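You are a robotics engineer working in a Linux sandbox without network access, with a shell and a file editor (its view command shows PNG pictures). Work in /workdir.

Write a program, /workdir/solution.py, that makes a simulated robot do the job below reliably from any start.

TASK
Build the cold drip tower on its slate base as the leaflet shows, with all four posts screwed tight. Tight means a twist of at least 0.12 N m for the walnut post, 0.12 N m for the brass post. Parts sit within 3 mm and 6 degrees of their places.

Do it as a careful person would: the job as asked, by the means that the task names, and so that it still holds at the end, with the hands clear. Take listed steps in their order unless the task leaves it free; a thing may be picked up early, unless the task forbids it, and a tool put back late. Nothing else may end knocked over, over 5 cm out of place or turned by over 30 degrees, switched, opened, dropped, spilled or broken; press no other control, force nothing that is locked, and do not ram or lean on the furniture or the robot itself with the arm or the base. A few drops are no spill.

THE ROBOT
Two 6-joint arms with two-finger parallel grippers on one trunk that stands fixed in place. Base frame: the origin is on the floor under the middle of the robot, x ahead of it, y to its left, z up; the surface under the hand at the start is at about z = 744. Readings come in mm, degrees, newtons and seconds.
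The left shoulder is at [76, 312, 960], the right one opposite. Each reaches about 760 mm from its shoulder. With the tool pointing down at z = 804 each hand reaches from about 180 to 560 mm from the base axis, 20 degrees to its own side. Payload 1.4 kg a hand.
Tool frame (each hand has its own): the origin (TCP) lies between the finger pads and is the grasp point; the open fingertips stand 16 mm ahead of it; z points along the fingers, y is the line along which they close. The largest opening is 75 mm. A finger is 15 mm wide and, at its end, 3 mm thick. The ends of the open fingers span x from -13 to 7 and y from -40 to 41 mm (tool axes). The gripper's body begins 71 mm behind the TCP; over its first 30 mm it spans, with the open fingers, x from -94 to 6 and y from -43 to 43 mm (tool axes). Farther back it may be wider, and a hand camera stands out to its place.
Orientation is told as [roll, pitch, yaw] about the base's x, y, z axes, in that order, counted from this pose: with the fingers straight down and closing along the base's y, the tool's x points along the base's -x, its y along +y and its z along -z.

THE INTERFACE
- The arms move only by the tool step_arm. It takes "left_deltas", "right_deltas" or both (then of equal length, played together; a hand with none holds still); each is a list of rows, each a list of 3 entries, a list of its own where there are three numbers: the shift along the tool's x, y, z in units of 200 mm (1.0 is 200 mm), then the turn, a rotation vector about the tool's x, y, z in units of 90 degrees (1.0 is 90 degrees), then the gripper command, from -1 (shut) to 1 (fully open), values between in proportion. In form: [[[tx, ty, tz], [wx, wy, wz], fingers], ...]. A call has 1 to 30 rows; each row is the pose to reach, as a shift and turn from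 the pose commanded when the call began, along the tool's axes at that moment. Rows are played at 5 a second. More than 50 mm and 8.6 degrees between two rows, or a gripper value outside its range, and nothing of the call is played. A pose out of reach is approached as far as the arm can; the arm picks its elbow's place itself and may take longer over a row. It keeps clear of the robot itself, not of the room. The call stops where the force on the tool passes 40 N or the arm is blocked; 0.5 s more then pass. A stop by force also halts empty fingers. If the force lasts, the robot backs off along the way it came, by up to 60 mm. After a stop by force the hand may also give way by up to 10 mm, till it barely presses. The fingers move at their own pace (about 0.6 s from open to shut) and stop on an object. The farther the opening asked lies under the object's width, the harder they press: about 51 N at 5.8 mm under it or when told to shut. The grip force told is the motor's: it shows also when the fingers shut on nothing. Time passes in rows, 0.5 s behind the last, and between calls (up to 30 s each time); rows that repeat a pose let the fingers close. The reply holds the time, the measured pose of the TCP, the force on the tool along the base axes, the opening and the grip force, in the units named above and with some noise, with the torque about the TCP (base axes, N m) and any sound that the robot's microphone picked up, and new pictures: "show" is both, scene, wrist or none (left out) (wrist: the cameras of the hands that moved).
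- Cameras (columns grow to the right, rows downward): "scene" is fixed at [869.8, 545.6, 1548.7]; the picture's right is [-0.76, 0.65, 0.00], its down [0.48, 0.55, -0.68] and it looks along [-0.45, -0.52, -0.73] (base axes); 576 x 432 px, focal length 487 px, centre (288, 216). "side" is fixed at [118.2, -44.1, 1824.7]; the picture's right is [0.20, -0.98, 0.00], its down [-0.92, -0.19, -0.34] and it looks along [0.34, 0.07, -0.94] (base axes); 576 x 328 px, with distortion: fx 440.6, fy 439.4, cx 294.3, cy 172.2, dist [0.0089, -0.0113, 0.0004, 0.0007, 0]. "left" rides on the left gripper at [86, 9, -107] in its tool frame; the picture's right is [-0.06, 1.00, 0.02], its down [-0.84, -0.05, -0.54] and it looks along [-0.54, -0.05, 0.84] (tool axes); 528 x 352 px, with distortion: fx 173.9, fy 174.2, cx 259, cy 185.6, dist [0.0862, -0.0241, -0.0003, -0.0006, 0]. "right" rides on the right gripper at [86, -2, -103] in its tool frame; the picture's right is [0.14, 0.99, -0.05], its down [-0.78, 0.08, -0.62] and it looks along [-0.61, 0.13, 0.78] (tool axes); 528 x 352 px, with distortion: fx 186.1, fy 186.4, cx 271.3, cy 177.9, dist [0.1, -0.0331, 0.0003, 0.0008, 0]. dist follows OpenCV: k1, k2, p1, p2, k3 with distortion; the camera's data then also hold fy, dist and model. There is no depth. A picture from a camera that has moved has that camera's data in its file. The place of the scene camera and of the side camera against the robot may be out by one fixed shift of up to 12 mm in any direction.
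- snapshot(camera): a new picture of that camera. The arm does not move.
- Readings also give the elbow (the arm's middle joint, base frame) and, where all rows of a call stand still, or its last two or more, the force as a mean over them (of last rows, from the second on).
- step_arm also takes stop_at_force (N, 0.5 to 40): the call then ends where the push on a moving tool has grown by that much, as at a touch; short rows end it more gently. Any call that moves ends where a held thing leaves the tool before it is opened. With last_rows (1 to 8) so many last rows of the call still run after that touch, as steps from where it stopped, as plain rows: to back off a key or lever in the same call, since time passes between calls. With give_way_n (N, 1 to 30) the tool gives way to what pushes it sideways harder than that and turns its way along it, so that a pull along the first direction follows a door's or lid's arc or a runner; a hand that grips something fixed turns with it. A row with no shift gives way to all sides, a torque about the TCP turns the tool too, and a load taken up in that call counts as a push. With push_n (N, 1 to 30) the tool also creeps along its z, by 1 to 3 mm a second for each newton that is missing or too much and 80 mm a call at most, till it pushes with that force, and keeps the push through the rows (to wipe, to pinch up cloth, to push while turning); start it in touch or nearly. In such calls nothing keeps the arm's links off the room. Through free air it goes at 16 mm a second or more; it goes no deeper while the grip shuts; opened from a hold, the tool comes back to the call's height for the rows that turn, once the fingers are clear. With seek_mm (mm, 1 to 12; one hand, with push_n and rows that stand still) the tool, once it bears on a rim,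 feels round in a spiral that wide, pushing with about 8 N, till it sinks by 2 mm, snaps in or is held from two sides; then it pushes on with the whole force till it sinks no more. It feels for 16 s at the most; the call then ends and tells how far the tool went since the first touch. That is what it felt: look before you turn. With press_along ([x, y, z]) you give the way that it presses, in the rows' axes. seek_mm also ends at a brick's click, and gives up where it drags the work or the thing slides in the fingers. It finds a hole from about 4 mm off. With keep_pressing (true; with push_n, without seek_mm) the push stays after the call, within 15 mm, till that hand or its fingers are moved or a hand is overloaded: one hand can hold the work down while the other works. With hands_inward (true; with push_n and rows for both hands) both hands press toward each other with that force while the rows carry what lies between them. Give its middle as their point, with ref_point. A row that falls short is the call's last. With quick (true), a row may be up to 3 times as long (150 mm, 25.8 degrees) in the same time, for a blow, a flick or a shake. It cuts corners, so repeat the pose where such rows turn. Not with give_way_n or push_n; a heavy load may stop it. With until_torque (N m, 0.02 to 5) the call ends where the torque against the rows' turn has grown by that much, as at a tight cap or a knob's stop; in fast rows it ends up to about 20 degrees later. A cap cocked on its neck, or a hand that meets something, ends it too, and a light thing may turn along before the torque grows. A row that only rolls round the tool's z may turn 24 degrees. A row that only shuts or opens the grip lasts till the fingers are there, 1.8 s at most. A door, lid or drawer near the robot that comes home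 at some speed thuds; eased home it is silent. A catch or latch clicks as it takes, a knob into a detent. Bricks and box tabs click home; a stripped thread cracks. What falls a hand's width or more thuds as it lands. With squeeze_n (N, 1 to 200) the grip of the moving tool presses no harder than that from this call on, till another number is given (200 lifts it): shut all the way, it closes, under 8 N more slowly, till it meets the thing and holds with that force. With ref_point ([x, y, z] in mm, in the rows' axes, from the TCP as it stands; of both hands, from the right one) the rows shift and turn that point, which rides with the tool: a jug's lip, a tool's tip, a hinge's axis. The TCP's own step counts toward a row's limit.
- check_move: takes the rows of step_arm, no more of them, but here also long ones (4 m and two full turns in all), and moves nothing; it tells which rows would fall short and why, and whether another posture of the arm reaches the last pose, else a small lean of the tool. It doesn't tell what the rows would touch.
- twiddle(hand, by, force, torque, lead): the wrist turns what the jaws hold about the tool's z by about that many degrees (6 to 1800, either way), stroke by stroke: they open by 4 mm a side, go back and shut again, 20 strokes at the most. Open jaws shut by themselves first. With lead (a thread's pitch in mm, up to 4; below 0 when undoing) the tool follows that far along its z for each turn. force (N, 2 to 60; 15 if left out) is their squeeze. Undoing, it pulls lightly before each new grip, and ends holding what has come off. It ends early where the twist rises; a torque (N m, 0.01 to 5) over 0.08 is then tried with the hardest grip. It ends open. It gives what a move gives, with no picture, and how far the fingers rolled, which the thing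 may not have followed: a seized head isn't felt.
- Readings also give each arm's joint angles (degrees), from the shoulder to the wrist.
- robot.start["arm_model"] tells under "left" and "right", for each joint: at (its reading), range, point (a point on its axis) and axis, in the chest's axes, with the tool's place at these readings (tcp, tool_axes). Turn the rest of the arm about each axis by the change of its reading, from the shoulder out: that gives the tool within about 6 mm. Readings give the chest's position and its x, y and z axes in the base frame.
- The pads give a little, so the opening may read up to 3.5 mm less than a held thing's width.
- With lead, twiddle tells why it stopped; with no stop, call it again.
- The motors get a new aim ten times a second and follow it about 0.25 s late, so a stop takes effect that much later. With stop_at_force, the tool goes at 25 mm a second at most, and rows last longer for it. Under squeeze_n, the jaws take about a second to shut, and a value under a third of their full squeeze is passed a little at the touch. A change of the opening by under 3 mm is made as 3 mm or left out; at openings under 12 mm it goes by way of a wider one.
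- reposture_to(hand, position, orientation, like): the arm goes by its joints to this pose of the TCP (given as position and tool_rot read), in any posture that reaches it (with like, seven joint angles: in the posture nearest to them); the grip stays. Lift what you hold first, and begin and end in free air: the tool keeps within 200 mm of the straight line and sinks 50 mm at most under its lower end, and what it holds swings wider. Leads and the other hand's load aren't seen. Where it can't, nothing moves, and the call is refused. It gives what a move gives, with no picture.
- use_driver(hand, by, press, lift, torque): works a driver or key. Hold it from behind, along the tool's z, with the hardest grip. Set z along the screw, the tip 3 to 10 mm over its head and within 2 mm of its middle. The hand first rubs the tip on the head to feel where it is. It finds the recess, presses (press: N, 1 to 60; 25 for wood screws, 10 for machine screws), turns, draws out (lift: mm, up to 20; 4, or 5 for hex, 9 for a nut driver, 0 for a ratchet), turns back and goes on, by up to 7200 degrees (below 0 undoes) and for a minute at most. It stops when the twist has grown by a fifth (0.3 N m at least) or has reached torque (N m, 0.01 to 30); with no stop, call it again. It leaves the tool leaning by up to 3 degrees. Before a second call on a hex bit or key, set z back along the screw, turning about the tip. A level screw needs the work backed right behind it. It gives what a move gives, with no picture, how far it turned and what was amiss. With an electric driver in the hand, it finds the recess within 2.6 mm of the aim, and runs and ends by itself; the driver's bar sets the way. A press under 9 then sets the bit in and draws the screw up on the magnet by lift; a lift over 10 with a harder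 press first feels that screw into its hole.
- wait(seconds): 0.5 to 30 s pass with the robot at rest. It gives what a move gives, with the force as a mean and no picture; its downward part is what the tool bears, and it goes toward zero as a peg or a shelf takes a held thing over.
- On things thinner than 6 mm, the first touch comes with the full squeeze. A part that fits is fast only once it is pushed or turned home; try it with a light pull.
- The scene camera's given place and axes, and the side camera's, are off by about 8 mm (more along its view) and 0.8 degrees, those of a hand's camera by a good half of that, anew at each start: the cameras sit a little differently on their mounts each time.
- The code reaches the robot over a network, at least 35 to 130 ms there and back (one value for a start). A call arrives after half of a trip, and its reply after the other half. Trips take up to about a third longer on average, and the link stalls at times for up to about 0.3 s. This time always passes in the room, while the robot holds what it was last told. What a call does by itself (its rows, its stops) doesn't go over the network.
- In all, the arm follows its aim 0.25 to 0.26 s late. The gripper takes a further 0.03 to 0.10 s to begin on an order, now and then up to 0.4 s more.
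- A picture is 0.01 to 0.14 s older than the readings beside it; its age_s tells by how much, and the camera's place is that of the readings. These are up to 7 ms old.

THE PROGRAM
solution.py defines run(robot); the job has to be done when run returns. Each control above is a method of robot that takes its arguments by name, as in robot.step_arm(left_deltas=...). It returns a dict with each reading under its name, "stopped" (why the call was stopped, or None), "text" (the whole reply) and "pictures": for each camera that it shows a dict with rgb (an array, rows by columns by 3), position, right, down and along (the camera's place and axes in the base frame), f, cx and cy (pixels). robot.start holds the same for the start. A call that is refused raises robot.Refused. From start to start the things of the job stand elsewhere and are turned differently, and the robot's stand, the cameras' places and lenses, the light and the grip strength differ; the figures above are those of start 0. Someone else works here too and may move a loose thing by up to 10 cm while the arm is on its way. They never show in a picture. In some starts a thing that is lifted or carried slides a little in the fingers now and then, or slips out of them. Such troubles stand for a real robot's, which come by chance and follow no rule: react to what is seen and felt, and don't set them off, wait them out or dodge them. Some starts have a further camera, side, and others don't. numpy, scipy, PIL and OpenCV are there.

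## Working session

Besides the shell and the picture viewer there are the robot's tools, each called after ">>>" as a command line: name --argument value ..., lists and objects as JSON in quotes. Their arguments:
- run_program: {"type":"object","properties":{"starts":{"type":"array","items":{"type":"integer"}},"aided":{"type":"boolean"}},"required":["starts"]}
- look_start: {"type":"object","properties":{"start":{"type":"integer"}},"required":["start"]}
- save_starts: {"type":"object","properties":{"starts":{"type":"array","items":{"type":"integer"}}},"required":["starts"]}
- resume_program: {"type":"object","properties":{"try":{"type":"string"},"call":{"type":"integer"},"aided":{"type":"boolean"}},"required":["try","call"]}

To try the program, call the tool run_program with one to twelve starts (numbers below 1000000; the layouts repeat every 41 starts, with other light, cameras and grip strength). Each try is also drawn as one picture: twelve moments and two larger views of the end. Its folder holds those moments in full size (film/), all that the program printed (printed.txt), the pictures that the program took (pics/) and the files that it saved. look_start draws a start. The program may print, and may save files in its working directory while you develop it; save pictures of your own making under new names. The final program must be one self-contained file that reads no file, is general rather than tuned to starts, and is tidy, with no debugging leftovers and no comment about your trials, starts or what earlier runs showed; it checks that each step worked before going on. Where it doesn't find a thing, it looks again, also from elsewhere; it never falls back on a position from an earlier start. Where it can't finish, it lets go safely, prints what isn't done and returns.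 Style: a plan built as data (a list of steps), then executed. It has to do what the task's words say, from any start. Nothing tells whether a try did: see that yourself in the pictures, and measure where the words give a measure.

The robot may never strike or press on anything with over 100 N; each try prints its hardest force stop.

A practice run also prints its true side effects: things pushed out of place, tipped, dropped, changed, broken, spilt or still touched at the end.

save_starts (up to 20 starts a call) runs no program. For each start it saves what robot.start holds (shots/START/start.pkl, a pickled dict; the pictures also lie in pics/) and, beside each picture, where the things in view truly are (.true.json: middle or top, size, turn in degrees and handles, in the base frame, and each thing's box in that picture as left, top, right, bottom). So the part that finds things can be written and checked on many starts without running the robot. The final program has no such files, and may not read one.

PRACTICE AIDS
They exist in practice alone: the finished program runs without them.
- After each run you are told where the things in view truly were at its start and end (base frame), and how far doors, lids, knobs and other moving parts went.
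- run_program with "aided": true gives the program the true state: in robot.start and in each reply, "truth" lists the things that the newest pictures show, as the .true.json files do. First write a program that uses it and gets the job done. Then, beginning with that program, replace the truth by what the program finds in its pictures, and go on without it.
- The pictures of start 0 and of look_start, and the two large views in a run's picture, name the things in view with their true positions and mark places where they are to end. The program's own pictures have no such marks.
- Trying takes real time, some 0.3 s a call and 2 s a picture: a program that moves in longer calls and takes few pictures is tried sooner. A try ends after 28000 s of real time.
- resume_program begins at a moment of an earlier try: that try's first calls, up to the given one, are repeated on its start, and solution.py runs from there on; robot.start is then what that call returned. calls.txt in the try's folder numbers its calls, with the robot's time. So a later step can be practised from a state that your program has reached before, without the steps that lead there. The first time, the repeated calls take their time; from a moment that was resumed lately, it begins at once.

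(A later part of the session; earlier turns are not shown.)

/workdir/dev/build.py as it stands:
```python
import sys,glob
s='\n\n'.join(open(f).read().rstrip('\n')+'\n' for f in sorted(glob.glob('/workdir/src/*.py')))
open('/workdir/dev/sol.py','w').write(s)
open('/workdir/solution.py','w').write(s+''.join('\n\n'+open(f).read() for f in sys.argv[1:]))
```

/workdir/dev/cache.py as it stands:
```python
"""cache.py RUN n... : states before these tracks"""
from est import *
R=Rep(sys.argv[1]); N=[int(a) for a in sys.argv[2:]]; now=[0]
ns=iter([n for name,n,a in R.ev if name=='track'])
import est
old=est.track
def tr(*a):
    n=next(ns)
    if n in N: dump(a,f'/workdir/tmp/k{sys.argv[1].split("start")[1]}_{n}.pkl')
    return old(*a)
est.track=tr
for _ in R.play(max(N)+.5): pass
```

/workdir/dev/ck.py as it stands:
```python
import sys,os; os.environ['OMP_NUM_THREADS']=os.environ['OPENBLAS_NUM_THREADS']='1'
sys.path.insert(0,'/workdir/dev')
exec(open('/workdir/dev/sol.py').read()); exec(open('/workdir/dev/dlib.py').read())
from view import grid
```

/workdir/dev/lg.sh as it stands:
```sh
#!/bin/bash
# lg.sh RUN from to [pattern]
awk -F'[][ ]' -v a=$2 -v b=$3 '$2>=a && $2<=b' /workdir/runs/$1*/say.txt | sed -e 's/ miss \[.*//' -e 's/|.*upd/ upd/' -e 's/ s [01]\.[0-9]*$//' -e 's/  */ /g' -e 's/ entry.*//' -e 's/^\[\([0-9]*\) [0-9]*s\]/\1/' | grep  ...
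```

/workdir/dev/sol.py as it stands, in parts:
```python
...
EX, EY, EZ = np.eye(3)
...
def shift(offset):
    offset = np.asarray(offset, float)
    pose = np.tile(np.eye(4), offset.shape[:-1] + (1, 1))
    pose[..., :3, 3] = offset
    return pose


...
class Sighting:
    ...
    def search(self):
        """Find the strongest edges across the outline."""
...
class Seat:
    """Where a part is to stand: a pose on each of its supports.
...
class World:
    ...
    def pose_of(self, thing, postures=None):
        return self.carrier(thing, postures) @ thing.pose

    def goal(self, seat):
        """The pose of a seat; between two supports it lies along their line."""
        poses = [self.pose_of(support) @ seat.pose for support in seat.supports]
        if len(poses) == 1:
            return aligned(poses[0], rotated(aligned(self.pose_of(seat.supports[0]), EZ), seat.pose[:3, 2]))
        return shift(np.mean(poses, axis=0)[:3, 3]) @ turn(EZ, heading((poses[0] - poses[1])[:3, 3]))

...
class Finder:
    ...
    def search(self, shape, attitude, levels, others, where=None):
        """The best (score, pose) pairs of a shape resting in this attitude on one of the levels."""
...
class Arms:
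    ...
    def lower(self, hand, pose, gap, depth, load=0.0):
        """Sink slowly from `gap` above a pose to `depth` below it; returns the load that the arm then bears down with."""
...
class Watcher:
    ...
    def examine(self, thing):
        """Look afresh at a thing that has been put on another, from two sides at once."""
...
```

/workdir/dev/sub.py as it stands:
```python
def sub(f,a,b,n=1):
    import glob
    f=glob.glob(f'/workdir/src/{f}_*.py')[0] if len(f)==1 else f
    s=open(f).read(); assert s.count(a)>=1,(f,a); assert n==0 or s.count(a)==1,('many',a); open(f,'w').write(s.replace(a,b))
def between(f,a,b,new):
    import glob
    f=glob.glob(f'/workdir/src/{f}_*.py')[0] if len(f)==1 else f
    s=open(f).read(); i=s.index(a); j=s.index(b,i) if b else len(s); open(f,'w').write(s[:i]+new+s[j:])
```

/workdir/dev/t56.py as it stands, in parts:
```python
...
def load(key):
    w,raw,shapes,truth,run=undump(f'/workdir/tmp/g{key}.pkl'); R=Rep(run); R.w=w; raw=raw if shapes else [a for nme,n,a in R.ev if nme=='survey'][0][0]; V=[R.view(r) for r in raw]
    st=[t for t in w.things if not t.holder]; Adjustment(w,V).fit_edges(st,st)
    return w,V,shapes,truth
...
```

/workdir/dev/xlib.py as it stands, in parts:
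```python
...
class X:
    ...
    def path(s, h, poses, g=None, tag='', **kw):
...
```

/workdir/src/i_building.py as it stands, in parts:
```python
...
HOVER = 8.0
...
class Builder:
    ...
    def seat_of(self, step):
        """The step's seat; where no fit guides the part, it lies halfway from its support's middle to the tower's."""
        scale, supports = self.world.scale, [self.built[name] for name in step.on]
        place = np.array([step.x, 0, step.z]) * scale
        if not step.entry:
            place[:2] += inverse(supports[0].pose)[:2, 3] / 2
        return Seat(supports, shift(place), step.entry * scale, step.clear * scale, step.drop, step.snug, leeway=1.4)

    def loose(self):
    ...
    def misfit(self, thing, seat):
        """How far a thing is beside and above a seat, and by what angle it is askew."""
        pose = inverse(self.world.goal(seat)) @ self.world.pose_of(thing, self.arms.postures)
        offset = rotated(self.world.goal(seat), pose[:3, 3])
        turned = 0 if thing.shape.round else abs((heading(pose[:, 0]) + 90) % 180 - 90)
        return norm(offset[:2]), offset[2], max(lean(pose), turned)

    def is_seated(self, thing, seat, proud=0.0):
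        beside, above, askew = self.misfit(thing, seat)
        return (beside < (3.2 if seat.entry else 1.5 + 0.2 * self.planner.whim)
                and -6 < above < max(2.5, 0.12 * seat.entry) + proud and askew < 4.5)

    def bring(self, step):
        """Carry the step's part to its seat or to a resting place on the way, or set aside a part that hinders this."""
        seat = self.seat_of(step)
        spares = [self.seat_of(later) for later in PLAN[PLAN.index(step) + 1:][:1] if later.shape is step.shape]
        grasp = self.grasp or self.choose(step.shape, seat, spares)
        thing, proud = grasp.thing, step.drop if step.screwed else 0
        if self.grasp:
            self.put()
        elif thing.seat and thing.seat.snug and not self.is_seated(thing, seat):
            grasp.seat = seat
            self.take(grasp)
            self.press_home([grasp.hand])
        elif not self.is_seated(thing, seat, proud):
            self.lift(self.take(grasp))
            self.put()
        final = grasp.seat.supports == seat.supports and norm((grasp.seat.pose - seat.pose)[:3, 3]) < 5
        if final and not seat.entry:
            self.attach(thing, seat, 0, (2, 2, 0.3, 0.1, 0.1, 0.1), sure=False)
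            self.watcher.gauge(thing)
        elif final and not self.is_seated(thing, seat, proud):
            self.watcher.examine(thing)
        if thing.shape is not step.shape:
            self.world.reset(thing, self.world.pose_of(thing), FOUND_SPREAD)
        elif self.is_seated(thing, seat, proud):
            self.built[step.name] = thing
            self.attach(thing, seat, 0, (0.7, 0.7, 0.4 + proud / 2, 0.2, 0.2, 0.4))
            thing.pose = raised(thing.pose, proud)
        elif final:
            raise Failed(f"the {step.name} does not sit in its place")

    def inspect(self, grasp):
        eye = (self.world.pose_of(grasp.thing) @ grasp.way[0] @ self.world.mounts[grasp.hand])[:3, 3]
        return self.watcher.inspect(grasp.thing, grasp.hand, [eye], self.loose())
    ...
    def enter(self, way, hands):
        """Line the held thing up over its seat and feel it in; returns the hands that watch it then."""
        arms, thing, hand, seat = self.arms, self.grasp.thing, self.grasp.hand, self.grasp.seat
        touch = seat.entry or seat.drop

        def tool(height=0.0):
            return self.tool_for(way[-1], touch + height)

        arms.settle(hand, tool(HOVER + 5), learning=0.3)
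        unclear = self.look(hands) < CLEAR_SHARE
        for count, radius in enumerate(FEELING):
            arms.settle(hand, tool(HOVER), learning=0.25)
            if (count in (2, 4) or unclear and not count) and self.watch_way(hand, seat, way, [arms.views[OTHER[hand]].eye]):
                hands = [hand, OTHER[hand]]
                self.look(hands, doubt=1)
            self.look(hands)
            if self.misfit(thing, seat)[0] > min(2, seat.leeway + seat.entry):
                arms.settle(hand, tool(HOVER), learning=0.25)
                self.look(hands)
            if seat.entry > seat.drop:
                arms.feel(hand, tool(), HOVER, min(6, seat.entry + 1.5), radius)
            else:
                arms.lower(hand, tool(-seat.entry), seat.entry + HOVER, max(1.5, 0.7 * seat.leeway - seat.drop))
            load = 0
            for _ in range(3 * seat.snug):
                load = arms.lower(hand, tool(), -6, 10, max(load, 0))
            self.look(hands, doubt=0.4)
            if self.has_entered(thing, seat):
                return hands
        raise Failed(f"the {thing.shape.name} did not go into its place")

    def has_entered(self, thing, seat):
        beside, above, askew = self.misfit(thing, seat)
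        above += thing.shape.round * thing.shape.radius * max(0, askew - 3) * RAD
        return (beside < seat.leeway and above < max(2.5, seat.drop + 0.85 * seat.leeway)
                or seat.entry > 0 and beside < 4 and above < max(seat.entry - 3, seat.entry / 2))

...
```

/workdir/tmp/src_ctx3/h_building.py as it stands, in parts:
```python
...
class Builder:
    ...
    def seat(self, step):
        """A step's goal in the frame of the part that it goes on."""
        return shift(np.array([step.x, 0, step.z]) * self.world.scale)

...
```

```bash
cd /workdir; cat dev/tru.py; cat > dev/t68.py <<'E'
"""moves of things not held, by truth"""
import pickle,sys,glob,re,numpy as np
for d in sorted(sum([glob.glob(f'/workdir/runs/{a}') for a in sys.argv[1:]],[])):
    L=pickle.load(open(d+'/calls.pkl','rb')); last={}; out=[]
    steps=[(int(a),b) for a,b in re.findall(r'\[(\d+) \d+s\] STEP (.*)',open(d+'/say.txt').read())]
    for n,(_,_,o) in enumerate(L):
        st=([b for a,b in steps if a<=n]or[''])[-1]
        for x in o.get('truth') or []:
            k=x['name']
            if re.search('post|ring|finial|base',k): continue
            c=np.r_[x['centre'],x['tilt']]
            if k in last and np.abs(c-last[k][1]).max()>2.5 and k.split()[-1] not in st: out.append(f'{k} {last[k][0]}-{n+1} ({st}) {(c-last[k][1]).astype(int).tolist()}')
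            last[k]=n+1,c
    print(d[-8:],*out,sep='\n  ')
E
python3 dev/t68.py '024*'; bash dev/lg.sh 024_start177 1325 1375 'MISFIT|FAIL|obs|feel|lower|DONE' | cut -c1-100;  bash dev/lg.sh 024_start200 1425 1480 'MISFIT|FAIL|obs|feel|lower|DONE' | cut -c1-100
```

```text
"""tru.py RUN regex : when things moved"""
import pickle,sys,re,glob,numpy as np
d=glob.glob(f'/workdir/runs/{sys.argv[1]}')[0]; L=pickle.load(open(d+'/calls.pkl','rb')); S=pickle.load(open(d+'/start.pkl','rb')); last={}
lo,hi=(int(sys.argv[3]),int(sys.argv[4])) if len(sys.argv)>3 else (0,1e9)
for n,o in enumerate([S]+[x[2] for x in L]):
    for x in o.get('truth') or []:
        if re.search(sys.argv[2],x['name']) and lo<=n<=hi:
            v=np.r_[x['centre'],x['tilt']]; old=last.setdefault(x['name'],[])
            if all(np.abs(v-u).max()>2 for u in old[-(3 if re.search('ring|finial',x['name']) else 1):]): old.append(v); print(n,x['name'][:12],*v.astype(int),end='; ')
print()
start168
start171
start173
start177
start189
  long deck 920-921 (first brass post) [0, 0, 3, 0]
  long deck 922-923 (first brass post) [0, 0, -4, -1]
  long deck 948-949 (first brass post) [0, 0, -3, -1]
  long deck 972-973 (first brass post) [0, 0, 4, 0]
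  long deck 974-975 (first brass post) [0, 0, -6, -1]
  long deck 979-980 (first brass post) [1, 0, 3, 0]
  long deck 981-982 (first brass post) [0, 0, -3, 1]
  amber grounds glass 1599-1600 (white filter) [1, 0, 8, 0]
  amber grounds glass 1607-1608 (white filter) [-2, -1, -7, 0]
  blue water glass 1942-1943 (drip nozzle) [3, 1, 0, 0]
  blue water glass 2101-2102 (first finial) [0, -3, 0, 0]
  drip nozzle 2101-2102 (first finial) [0, -3, 0, 0]
start191
start193
  amber grounds glass 945-946 (second brass post) [8, 0, 0, 0]
  white filter 945-946 (second brass post) [13, -3, 0, 0]
  drip spreader 945-946 (second brass post) [13, 0, 0, 0]
  blue water glass 945-946 (second brass post) [14, 4, 0, 0]
  drip nozzle 945-946 (second brass post) [-29, -19, -31, 107]
  walnut cover 945-946 (second brass post) [16, 1, 0, 0]
start196
  cork coaster 1343-1344 (glass server) [0, -3, -2, -3]
  long deck 2023-2024 (second brass post) [0, 1, 2, 3]
  long deck 2025-2026 (second brass post) [0, -1, -2, -3]
start200
start204
1326 obs r drip_spreader=0.83 upd [-0.9 -0.1 1.9 0.5 -1.3 -0.2]
1329 obs l amber_glass=0.43 upd [ 0.1 0.2 -0.1 -0. -0. 0. ]
1333 obs rl drip_spreader=0.62 amber_glass=0.60 upd [-1.7 0.1 2.2 0.4 -1.7 -0.1]
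1337 obs rl drip_spreader=0.64 amber_glass=0.60 upd [-0.5 -0. 1. 0.2 -1.5 -0. ]
1341 obs rl drip_spreader=0.62 amber_glass=0.59 upd [-1.8 0.5 3. -1.2 -1.6 1.6]
1341 MISFIT drip_spreader held [ 0.7 1.6 10.6] askew 2.1
1343 feel r 6 1.0 [ 0.5 1.2 0.3 0.1 0.1 -0. ] 51.8
1345 obs rl drip_spreader=0.52 amber_glass=0.58 upd [ 0.2 -0.1 -0.3 0.1 1.1 -0. ]
1345 MISFIT drip_spreader held [0.3 0.7 0.1] askew 1.2
1351 obs rl drip_spreader=0.59 upd [-2. -1. 0.8 -7.1 9.6 -2.3]
1351 MISFIT drip_spreader free [-2.3 -0.2 0.8] askew 12.0
1357 obs lr drip_spreader=0.64 amber_glass=0.56 upd [-2.6 -0.7 2.3 -0.4 3. -0.1]
1357 MISFIT drip_spreader free [-5. 0. 3.1] askew 14.9
1357 FAILED the drip spreader does not sit in its place in carry_out>bring
1362 obs r drip_spreader=0.79 upd [-0.2 -1.9 0.2 -0.2 0.2 0.1]
1362 MISFIT drip_spreader free [-5.8 -1.7 3.2] askew 15.2
1367 obs r drip_spreader=0.64 upd [-0.8 -0.2 -0.3 0.1 -0.1 -0.1]
1372 obs r drip_spreader=0.70 upd [-0.1 0.1 -0.1 -0. -0.3 0.4]
1428 obs r drip_spreader=0.79 upd [-0. 0.2 0.2 -0.6 -0.4 0.4]
1431 obs l amber_glass=0.63 upd [-0.1 -0.1 -0.1 -0. -0. -0. ]
1435 obs rl drip_spreader=0.57 amber_glass=0.65 upd [ 0.6 -0.3 -0.7 0.6 0.6 -0.3]
1439 obs rl drip_spreader=0.61 amber_glass=0.69 upd [-0.6 0.1 1.4 0.1 -2. -0.1]
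1443 obs rl drip_spreader=0.60 amber_glass=0.65 upd [-0.3 0.2 0.4 -0. -0.6 0. ]
1443 MISFIT drip_spreader held [ 1.2 0.3 12.4] askew 0.5
1445 feel r 6 1.0 [-0.3 -1.4 2.3 -0.2 -0.2 0.1] 50.6
1447 obs rl drip_spreader=0.48 amber_glass=0.67 upd [ 0. -0. -0. -0. 0. 0.]
1447 MISFIT drip_spreader held [-0.2 -1.1 1. ] askew 0.2
1453 obs rl drip_spreader=0.52 upd [-0.3 -2.1 0.8 -3.6 4. 0. ]
1453 MISFIT drip_spreader free [-1. -1.8 1.3] askew 5.3
1459 obs lr drip_spreader=0.71 amber_glass=0.56 upd [-2.1 0.7 2.3 -1.8 2.1 0. ]
1459 MISFIT drip_spreader free [-2.7 -0.4 3.5] askew 8.1
1459 FAILED the drip spreader does not sit in its place in carry_out>bring
1466 obs l drip_spreader=0.79 upd [10. 5. 5.6 -0.2 -0.6 -2.8]
1466 MISFIT drip_spreader free [8.4 0.5 9.2] askew 7.6
1471 obs l drip_spreader=0.69 upd [ -3.7 -7.2 -12.6 0.8 -0.3 2.4]
1476 obs l drip_spreader=0.61 upd [ 0. 0.6 0.2 0.6 -1. -0.1]
```

```bash
cd /workdir; python3 dev/tru.py 024_start177 'spreader|filter|amber' 1335 1420; python3 dev/tru.py 024_start200 'spreader|filter|amber' 1435 1520; bash dev/lg.sh 024_start177 1345 1351 | cut -c1-120; bash dev/lg.sh 024_start200 1459 1520 'MISFIT|FAIL|plan|grip|DONE'| cut -c1-120; cat dev/mont.py; tail -n +19 tmp/t62.txt
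```

```text
1335 amber ground 403 -114 896 0; 1335 white filter 403 -114 902 0; 1335 drip spreade 398 -117 951 2; 1339 drip spreade 396 -115 946 4; 1343 drip spreade 395 -116 936 7; 1347 drip spreade 398 -115 933 15; 1382 drip spreade 397 -114 951 16; 1388 drip spreade 401 -114 954 2; 1392 drip spreade 400 -112 949 2; 1396 drip spreade 401 -112 945 2; 1404 drip spreade 401 -114 930 2; 
1435 amber ground 456 -13 878 0; 1435 white filter 457 -13 883 0; 1435 drip spreade 456 -14 931 0; 1437 drip spreade 456 -12 926 0; 1445 drip spreade 454 -13 913 8; 1484 drip spreade 453 -12 929 7; 1490 drip spreade 450 -11 932 4; 1494 drip spreade 449 -6 930 5; 1506 drip spreade 455 -13 921 5; 1510 white filter 454 -13 883 0; 1510 drip spreade 454 -12 910 0; 
1345 obs rl drip_spreader=0.52 amber_glass=0.58 upd [ 0.2 -0.1 -0.3 0.1 1.1 -0. ]
1345 MISFIT drip_spreader held [0.3 0.7 0.1] askew 1.2
1349 follow r 10 [ 0.4 -0.9 0.7 -0. 0. -0.3] tz 0.06
1351 obs rl drip_spreader=0.59 upd [-2. -1. 0.8 -7.1 9.6 -2.3]
1351 MISFIT drip_spreader free [-2.3 -0.2 0.8] askew 12.0
1351 EXAMINE drip_spreader
1459 MISFIT drip_spreader free [-2.7 -0.4 3.5] askew 8.1
1459 FAILED the drip spreader does not sit in its place in carry_out>bring
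1459 plan drip_spreader [446. -14. 907.] lean 8 left tilt 42 grip 0 merit -14.4 
1466 plan drip_spreader [456. -13. 913.] lean 8 left tilt 30 grip 0 merit -10.5 
1466 MISFIT drip_spreader free [8.4 0.5 9.2] askew 7.6
1482 grip l 0 {'squeeze_n': 20} -> 50.6 16.9
1504 MISFIT drip_spreader held [-5.3 7.3 18.2] askew 4.8
1512 MISFIT drip_spreader held [-0.5 0.5 0.1] askew 0.2
1518 MISFIT drip_spreader free [-0.7 0.5 -0.1] askew 0.1
1518 DONE drip spreader 150 s
1518 plan short_deck [447. 212. 745.] lean 0 left tilt 30 grip 0 merit -11.3 
import sys,cv2,glob,numpy as np
from view import grid
run=glob.glob(f'/workdir/runs/{sys.argv[1]}*')[0]; sc=float(sys.argv[2]); ims=[]
for a in sys.argv[4:]:
    n,*c=a.split(':'); f=sorted(glob.glob(f'{run}/o{int(n.strip("lr")):04d}{n.lstrip("0123456789")}*'))[0]; im=cv2.imread(f)[:,:,::-1]
    if c: c=[int(x) for x in c[0].split(',')]; im=im[c[1]:c[3],c[0]:c[2]]
    im=cv2.resize(im,None,fx=sc,fy=sc,interpolation=cv2.INTER_AREA); cv2.putText(im,f[-9:-4],(3,14),0,.5,(255,255,0)); ims.append(im)
grid(ims,int(sys.argv[3]),'/workdir/tmp/a.png')
127 22 PH WEAK walnut_cover0.36 wooden_holder0.35
124 22 PH WEAK wooden_holder0.36
99 22 PH WEAK brass_finial0.33
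97 22 PH WEAK
90 22 PH brass_finial[603. 286.]L0.23 WEAK glass_server0.34
164 22 PH WEAK drip_spreader0.36 glass_server0.35
125 22 PH WEAK
117 22 PH WEAK
116 22 PH WEAK
115 22 PH WEAK
100 22 PH WEAK
113 22 PH walnut_post[ 473. -331.]0.50 WEAK wooden_holder0.36 brass_finial0.32 brass_finial0.27
98 22 PH WEAK drip_spreader0.36
85 22 PH WEAK brass_post0.37
69 22 PH WEAK drip_spreader0.37
108 22 PH WEAK
103 22 PH WEAK
101 22 PH WEAK
```

```bash
cd /workdir; cat > dev/t69.py <<'E'
"""accepted misfits per shape"""
import sys,glob,re,numpy as np,collections
np.set_printoptions(precision=1,suppress=True,linewidth=200)
R=collections.defaultdict(list)
for d in sorted(sum([glob.glob(f'/workdir/runs/{a}') for a in sys.argv[1:]],[])):
    L=open(d+'/say.txt').read().split('\n')
    for a,b in zip(L,L[1:]):
        m=re.search(r'MISFIT (\w+) free \[(.*)\] askew (\S+)',a)
        if m and ' DONE' in b: v=np.array(m[2].split(),float); R[m[1]].append([np.hypot(*v[:2]),v[2],float(m[3])])
for k,v in R.items(): print(f'{k:14}',len(v),*np.percentile(v,(50,80,95,100),axis=0).T)
E
python3 dev/t69.py '02[134]*'; cd dev; python3 cache.py 024_start177 1333 1341 1345; python3 t55.py "drip spreader" 72 3 177_1333 177_1341 177_1345
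```

```text
cork_coaster   27 [1.2 1.6 2.1 2.9] [0.4 0.9 1.7 1.8] [1.  1.7 2.8 3.1]
walnut_post    54 [0.7 1.1 1.5 2.2] [-0.1  0.3  0.9  1.2] [0.3 0.6 1.1 1.5]
glass_server   27 [0.8 1.3 1.5 2. ] [-0.1  0.5  0.7  1. ] [0.6 1.2 2.3 2.9]
long_deck      27 [0.5 0.8 1.  1.3] [0.5 0.8 0.8 1. ] [0.2 0.4 0.5 0.5]
brass_post     54 [0.4 0.7 1.  2.5] [-0.1  0.1  0.4  0.7] [0.3 0.4 1.  2.1]
seat_ring      53 [0.4 0.8 1.2 1.4] [-0.2 -0.   0.1  0.5] [0.9 1.3 1.8 2.4]
amber_glass    27 [0.7 1.3 1.8 2.2] [-0.1  0.2  0.4  1. ] [0.8 1.2 2.8 4. ]
white_filter   27 [0.5 0.8 1.7 2. ] [-0.5  0.   2.3  3.3] [0.6 0.7 0.9 1.2]
drip_spreader  26 [0.9 1.1 1.5 2.1] [-0.2  0.1  0.8  1.3] [0.6 1.3 1.6 1.9]
short_deck     26 [0.4 0.5 1.  1. ] [0.4 0.6 1.2 1.3] [0.2 0.6 0.8 1.2]
blue_glass     26 [0.5 0.8 1.4 1.5] [0.2 0.6 1.3 1.5] [0.4 0.8 1.1 1.3]
drip_nozzle    26 [0.7 1.1 2.2 2.6] [0.7 1.3 2.  3. ] [1.1 1.5 2.  2.2]
walnut_cover   26 [0.5 0.7 1.1 1.1] [0.3 0.6 0.7 0.8] [0.9 1.3 2.  2.2]
brass_finial   49 [0.4 0.6 1.2 1.4] [0.5 0.8 1.1 2.5] [0.7 1.  1.8 2.2]Traceback (most recent call last):
  File "/workdir/dev/cache.py", line 2, in <module>
    from est import *
  File "/workdir/dev/est.py", line 2, in <module>
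    from ck import *
  File "/workdir/dev/ck.py", line 3, in <module>
    exec(open('/workdir/dev/sol.py').read()); exec(open('/workdir/dev/dlib.py').read())
                                              ~~~~^^^^^^^^^^^^^^^^^^^^^^^^^^^^^^^^^^^^^
  File "<string>", line 66, in <module>
  File "<string>", line 40, in hook
AttributeError: type object 'Planner' has no attribute 'clearing'. Did you mean: 'clearance'?
Traceback (most recent call last):
  File "/workdir/dev/t55.py", line 2, in <module>
    from ck import *
  File "/workdir/dev/ck.py", line 3, in <module>
    exec(open('/workdir/dev/sol.py').read()); exec(open('/workdir/dev/dlib.py').read())
                                              ~~~~^^^^^^^^^^^^^^^^^^^^^^^^^^^^^^^^^^^^^
  File "<string>", line 66, in <module>
  File "<string>", line 40, in hook
AttributeError: type object 'Planner' has no attribute 'clearing'. Did you mean: 'clearance'?
```

View /workdir/tmp/a.png

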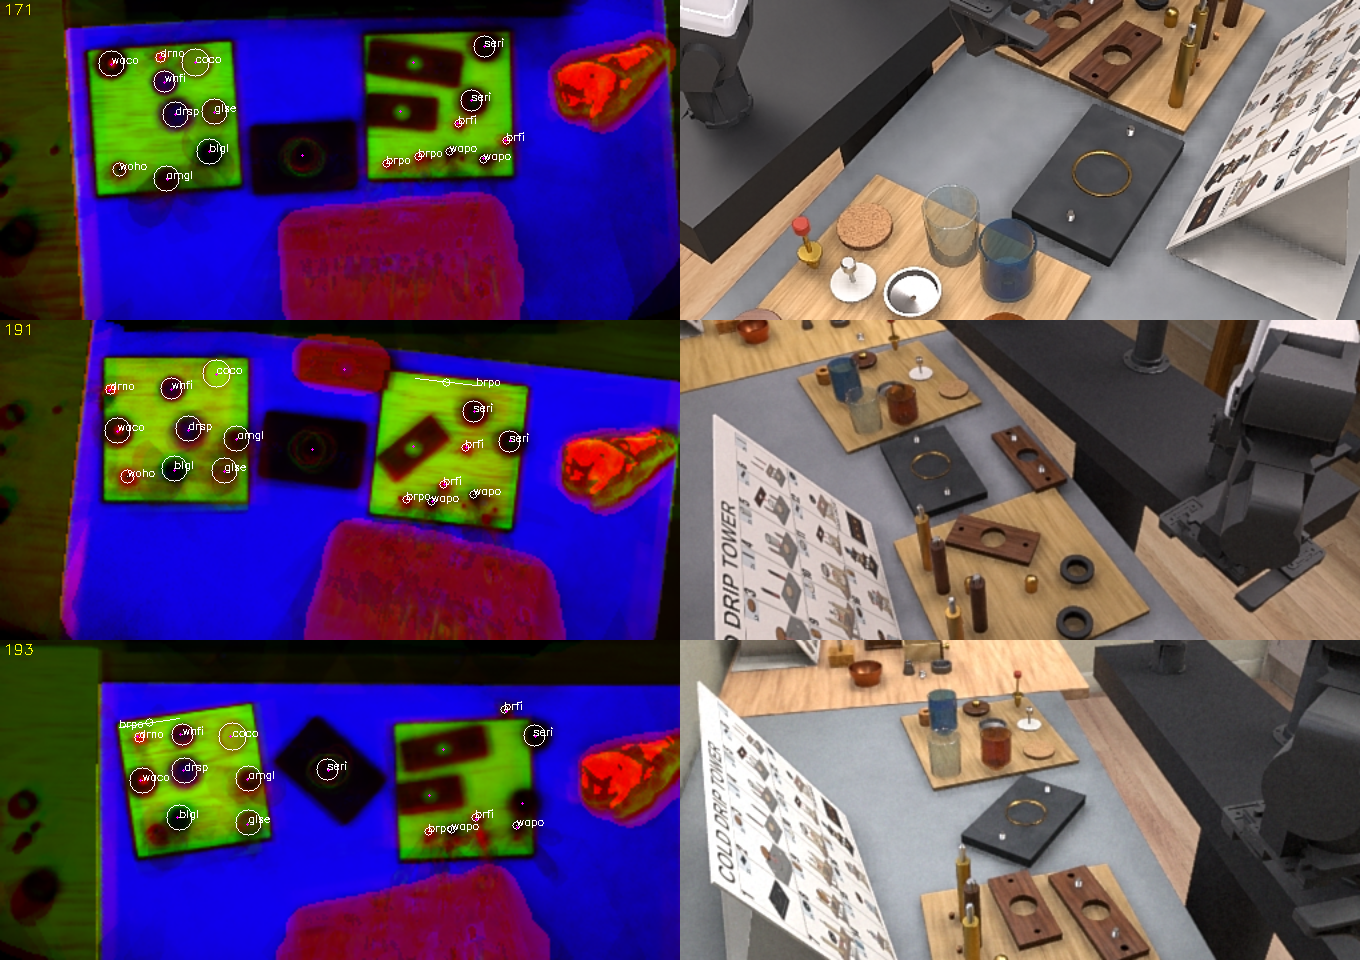

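```bash
cd /workdir; python3 - <<'E'
import sys; sys.path.insert(0,'/workdir/dev')
from sub import *
between('i','    def is_seated(','    def bring(','''    def is_seated(self, thing, seat, proud=0.0, strictness=1.0):
        beside, above, askew = strictness * (self.misfit(thing, seat) - proud * EY)
        return (beside < (3.2 if seat.entry else 1.5 + 0.2 * self.planner.whim)
                and -(6 + proud) * strictness < above < max(2.5, 0.12 * seat.entry) and askew < 4.5)

''')
sub('i','''        elif final and not self.is_seated(thing, seat, proud):
            self.watcher.examine(thing)
''','''        elif final:
            for strictness in (2, 1.4):
                if not self.is_seated(thing, seat, proud, strictness):
                    self.watcher.examine(thing)
''')
sub('i','''        touch = seat.entry or seat.drop

''','''        touch, lead = seat.entry or seat.drop, np.zeros(3)

''')
sub('i','arms.lower(hand, tool(-seat.entry), seat.entry + HOVER,','arms.lower(hand, shift(lead) @ tool(-seat.entry), seat.entry + HOVER,')
sub('i','''            if self.has_entered(thing, seat):
                return hands
''','''            if self.has_entered(thing, seat):
                return hands
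            miss = self.world.pose_of(thing, arms.postures) - self.world.goal(seat)
            lead[:2] = np.clip(lead[:2] - 0.6 * miss[:2, 3], -3, 3)
''')
sub('i','''        return Seat(supports, shift(place), step.entry * scale, step.clear * scale, step.drop, step.snug, leeway=1.4)''',
'''        return Seat(supports, shift(place), step.entry * scale, step.clear * scale, step.drop, step.snug,
                    leeway=1.4 + 0.2 * self.planner.whim)''')
sub('i','(3.2 if seat.entry else 1.5 + 0.2 * self.planner.whim)','(3.2 if seat.entry else seat.leeway + 0.2)')
E
python3 dev/build.py; cd dev; python3 cache.py 024_start177 1333 1341 1345; python3 t55.py "drip spreader" 60 3 177_1333 177_1341 177_1345
```

```text
177_1333 0.968 long_deck[ 0.3 -0.3  0.6]0.82 white_fil[0.1 1.1 0.1]0.56 seat_ring[-0.2  0.7  0.2]0.74 amber_gla[-0.4 -1.   0.3]0.60
177_1341 0.968 long_deck[ 0.2 -0.3  0.6]0.84 white_fil[0.2 1.1 0.1]0.59 seat_ring[-0.3  0.5  0.2]0.76 amber_gla[-0.1 -0.7  0.2]0.60
177_1345 0.968 long_deck[ 0.2 -0.3  0.5]0.82 white_fil[0.4 1.1 0.1]0.50 seat_ring[-0.2  0.5  0.2]0.73 amber_gla[-0.1 -0.5  0.1]0.58
```

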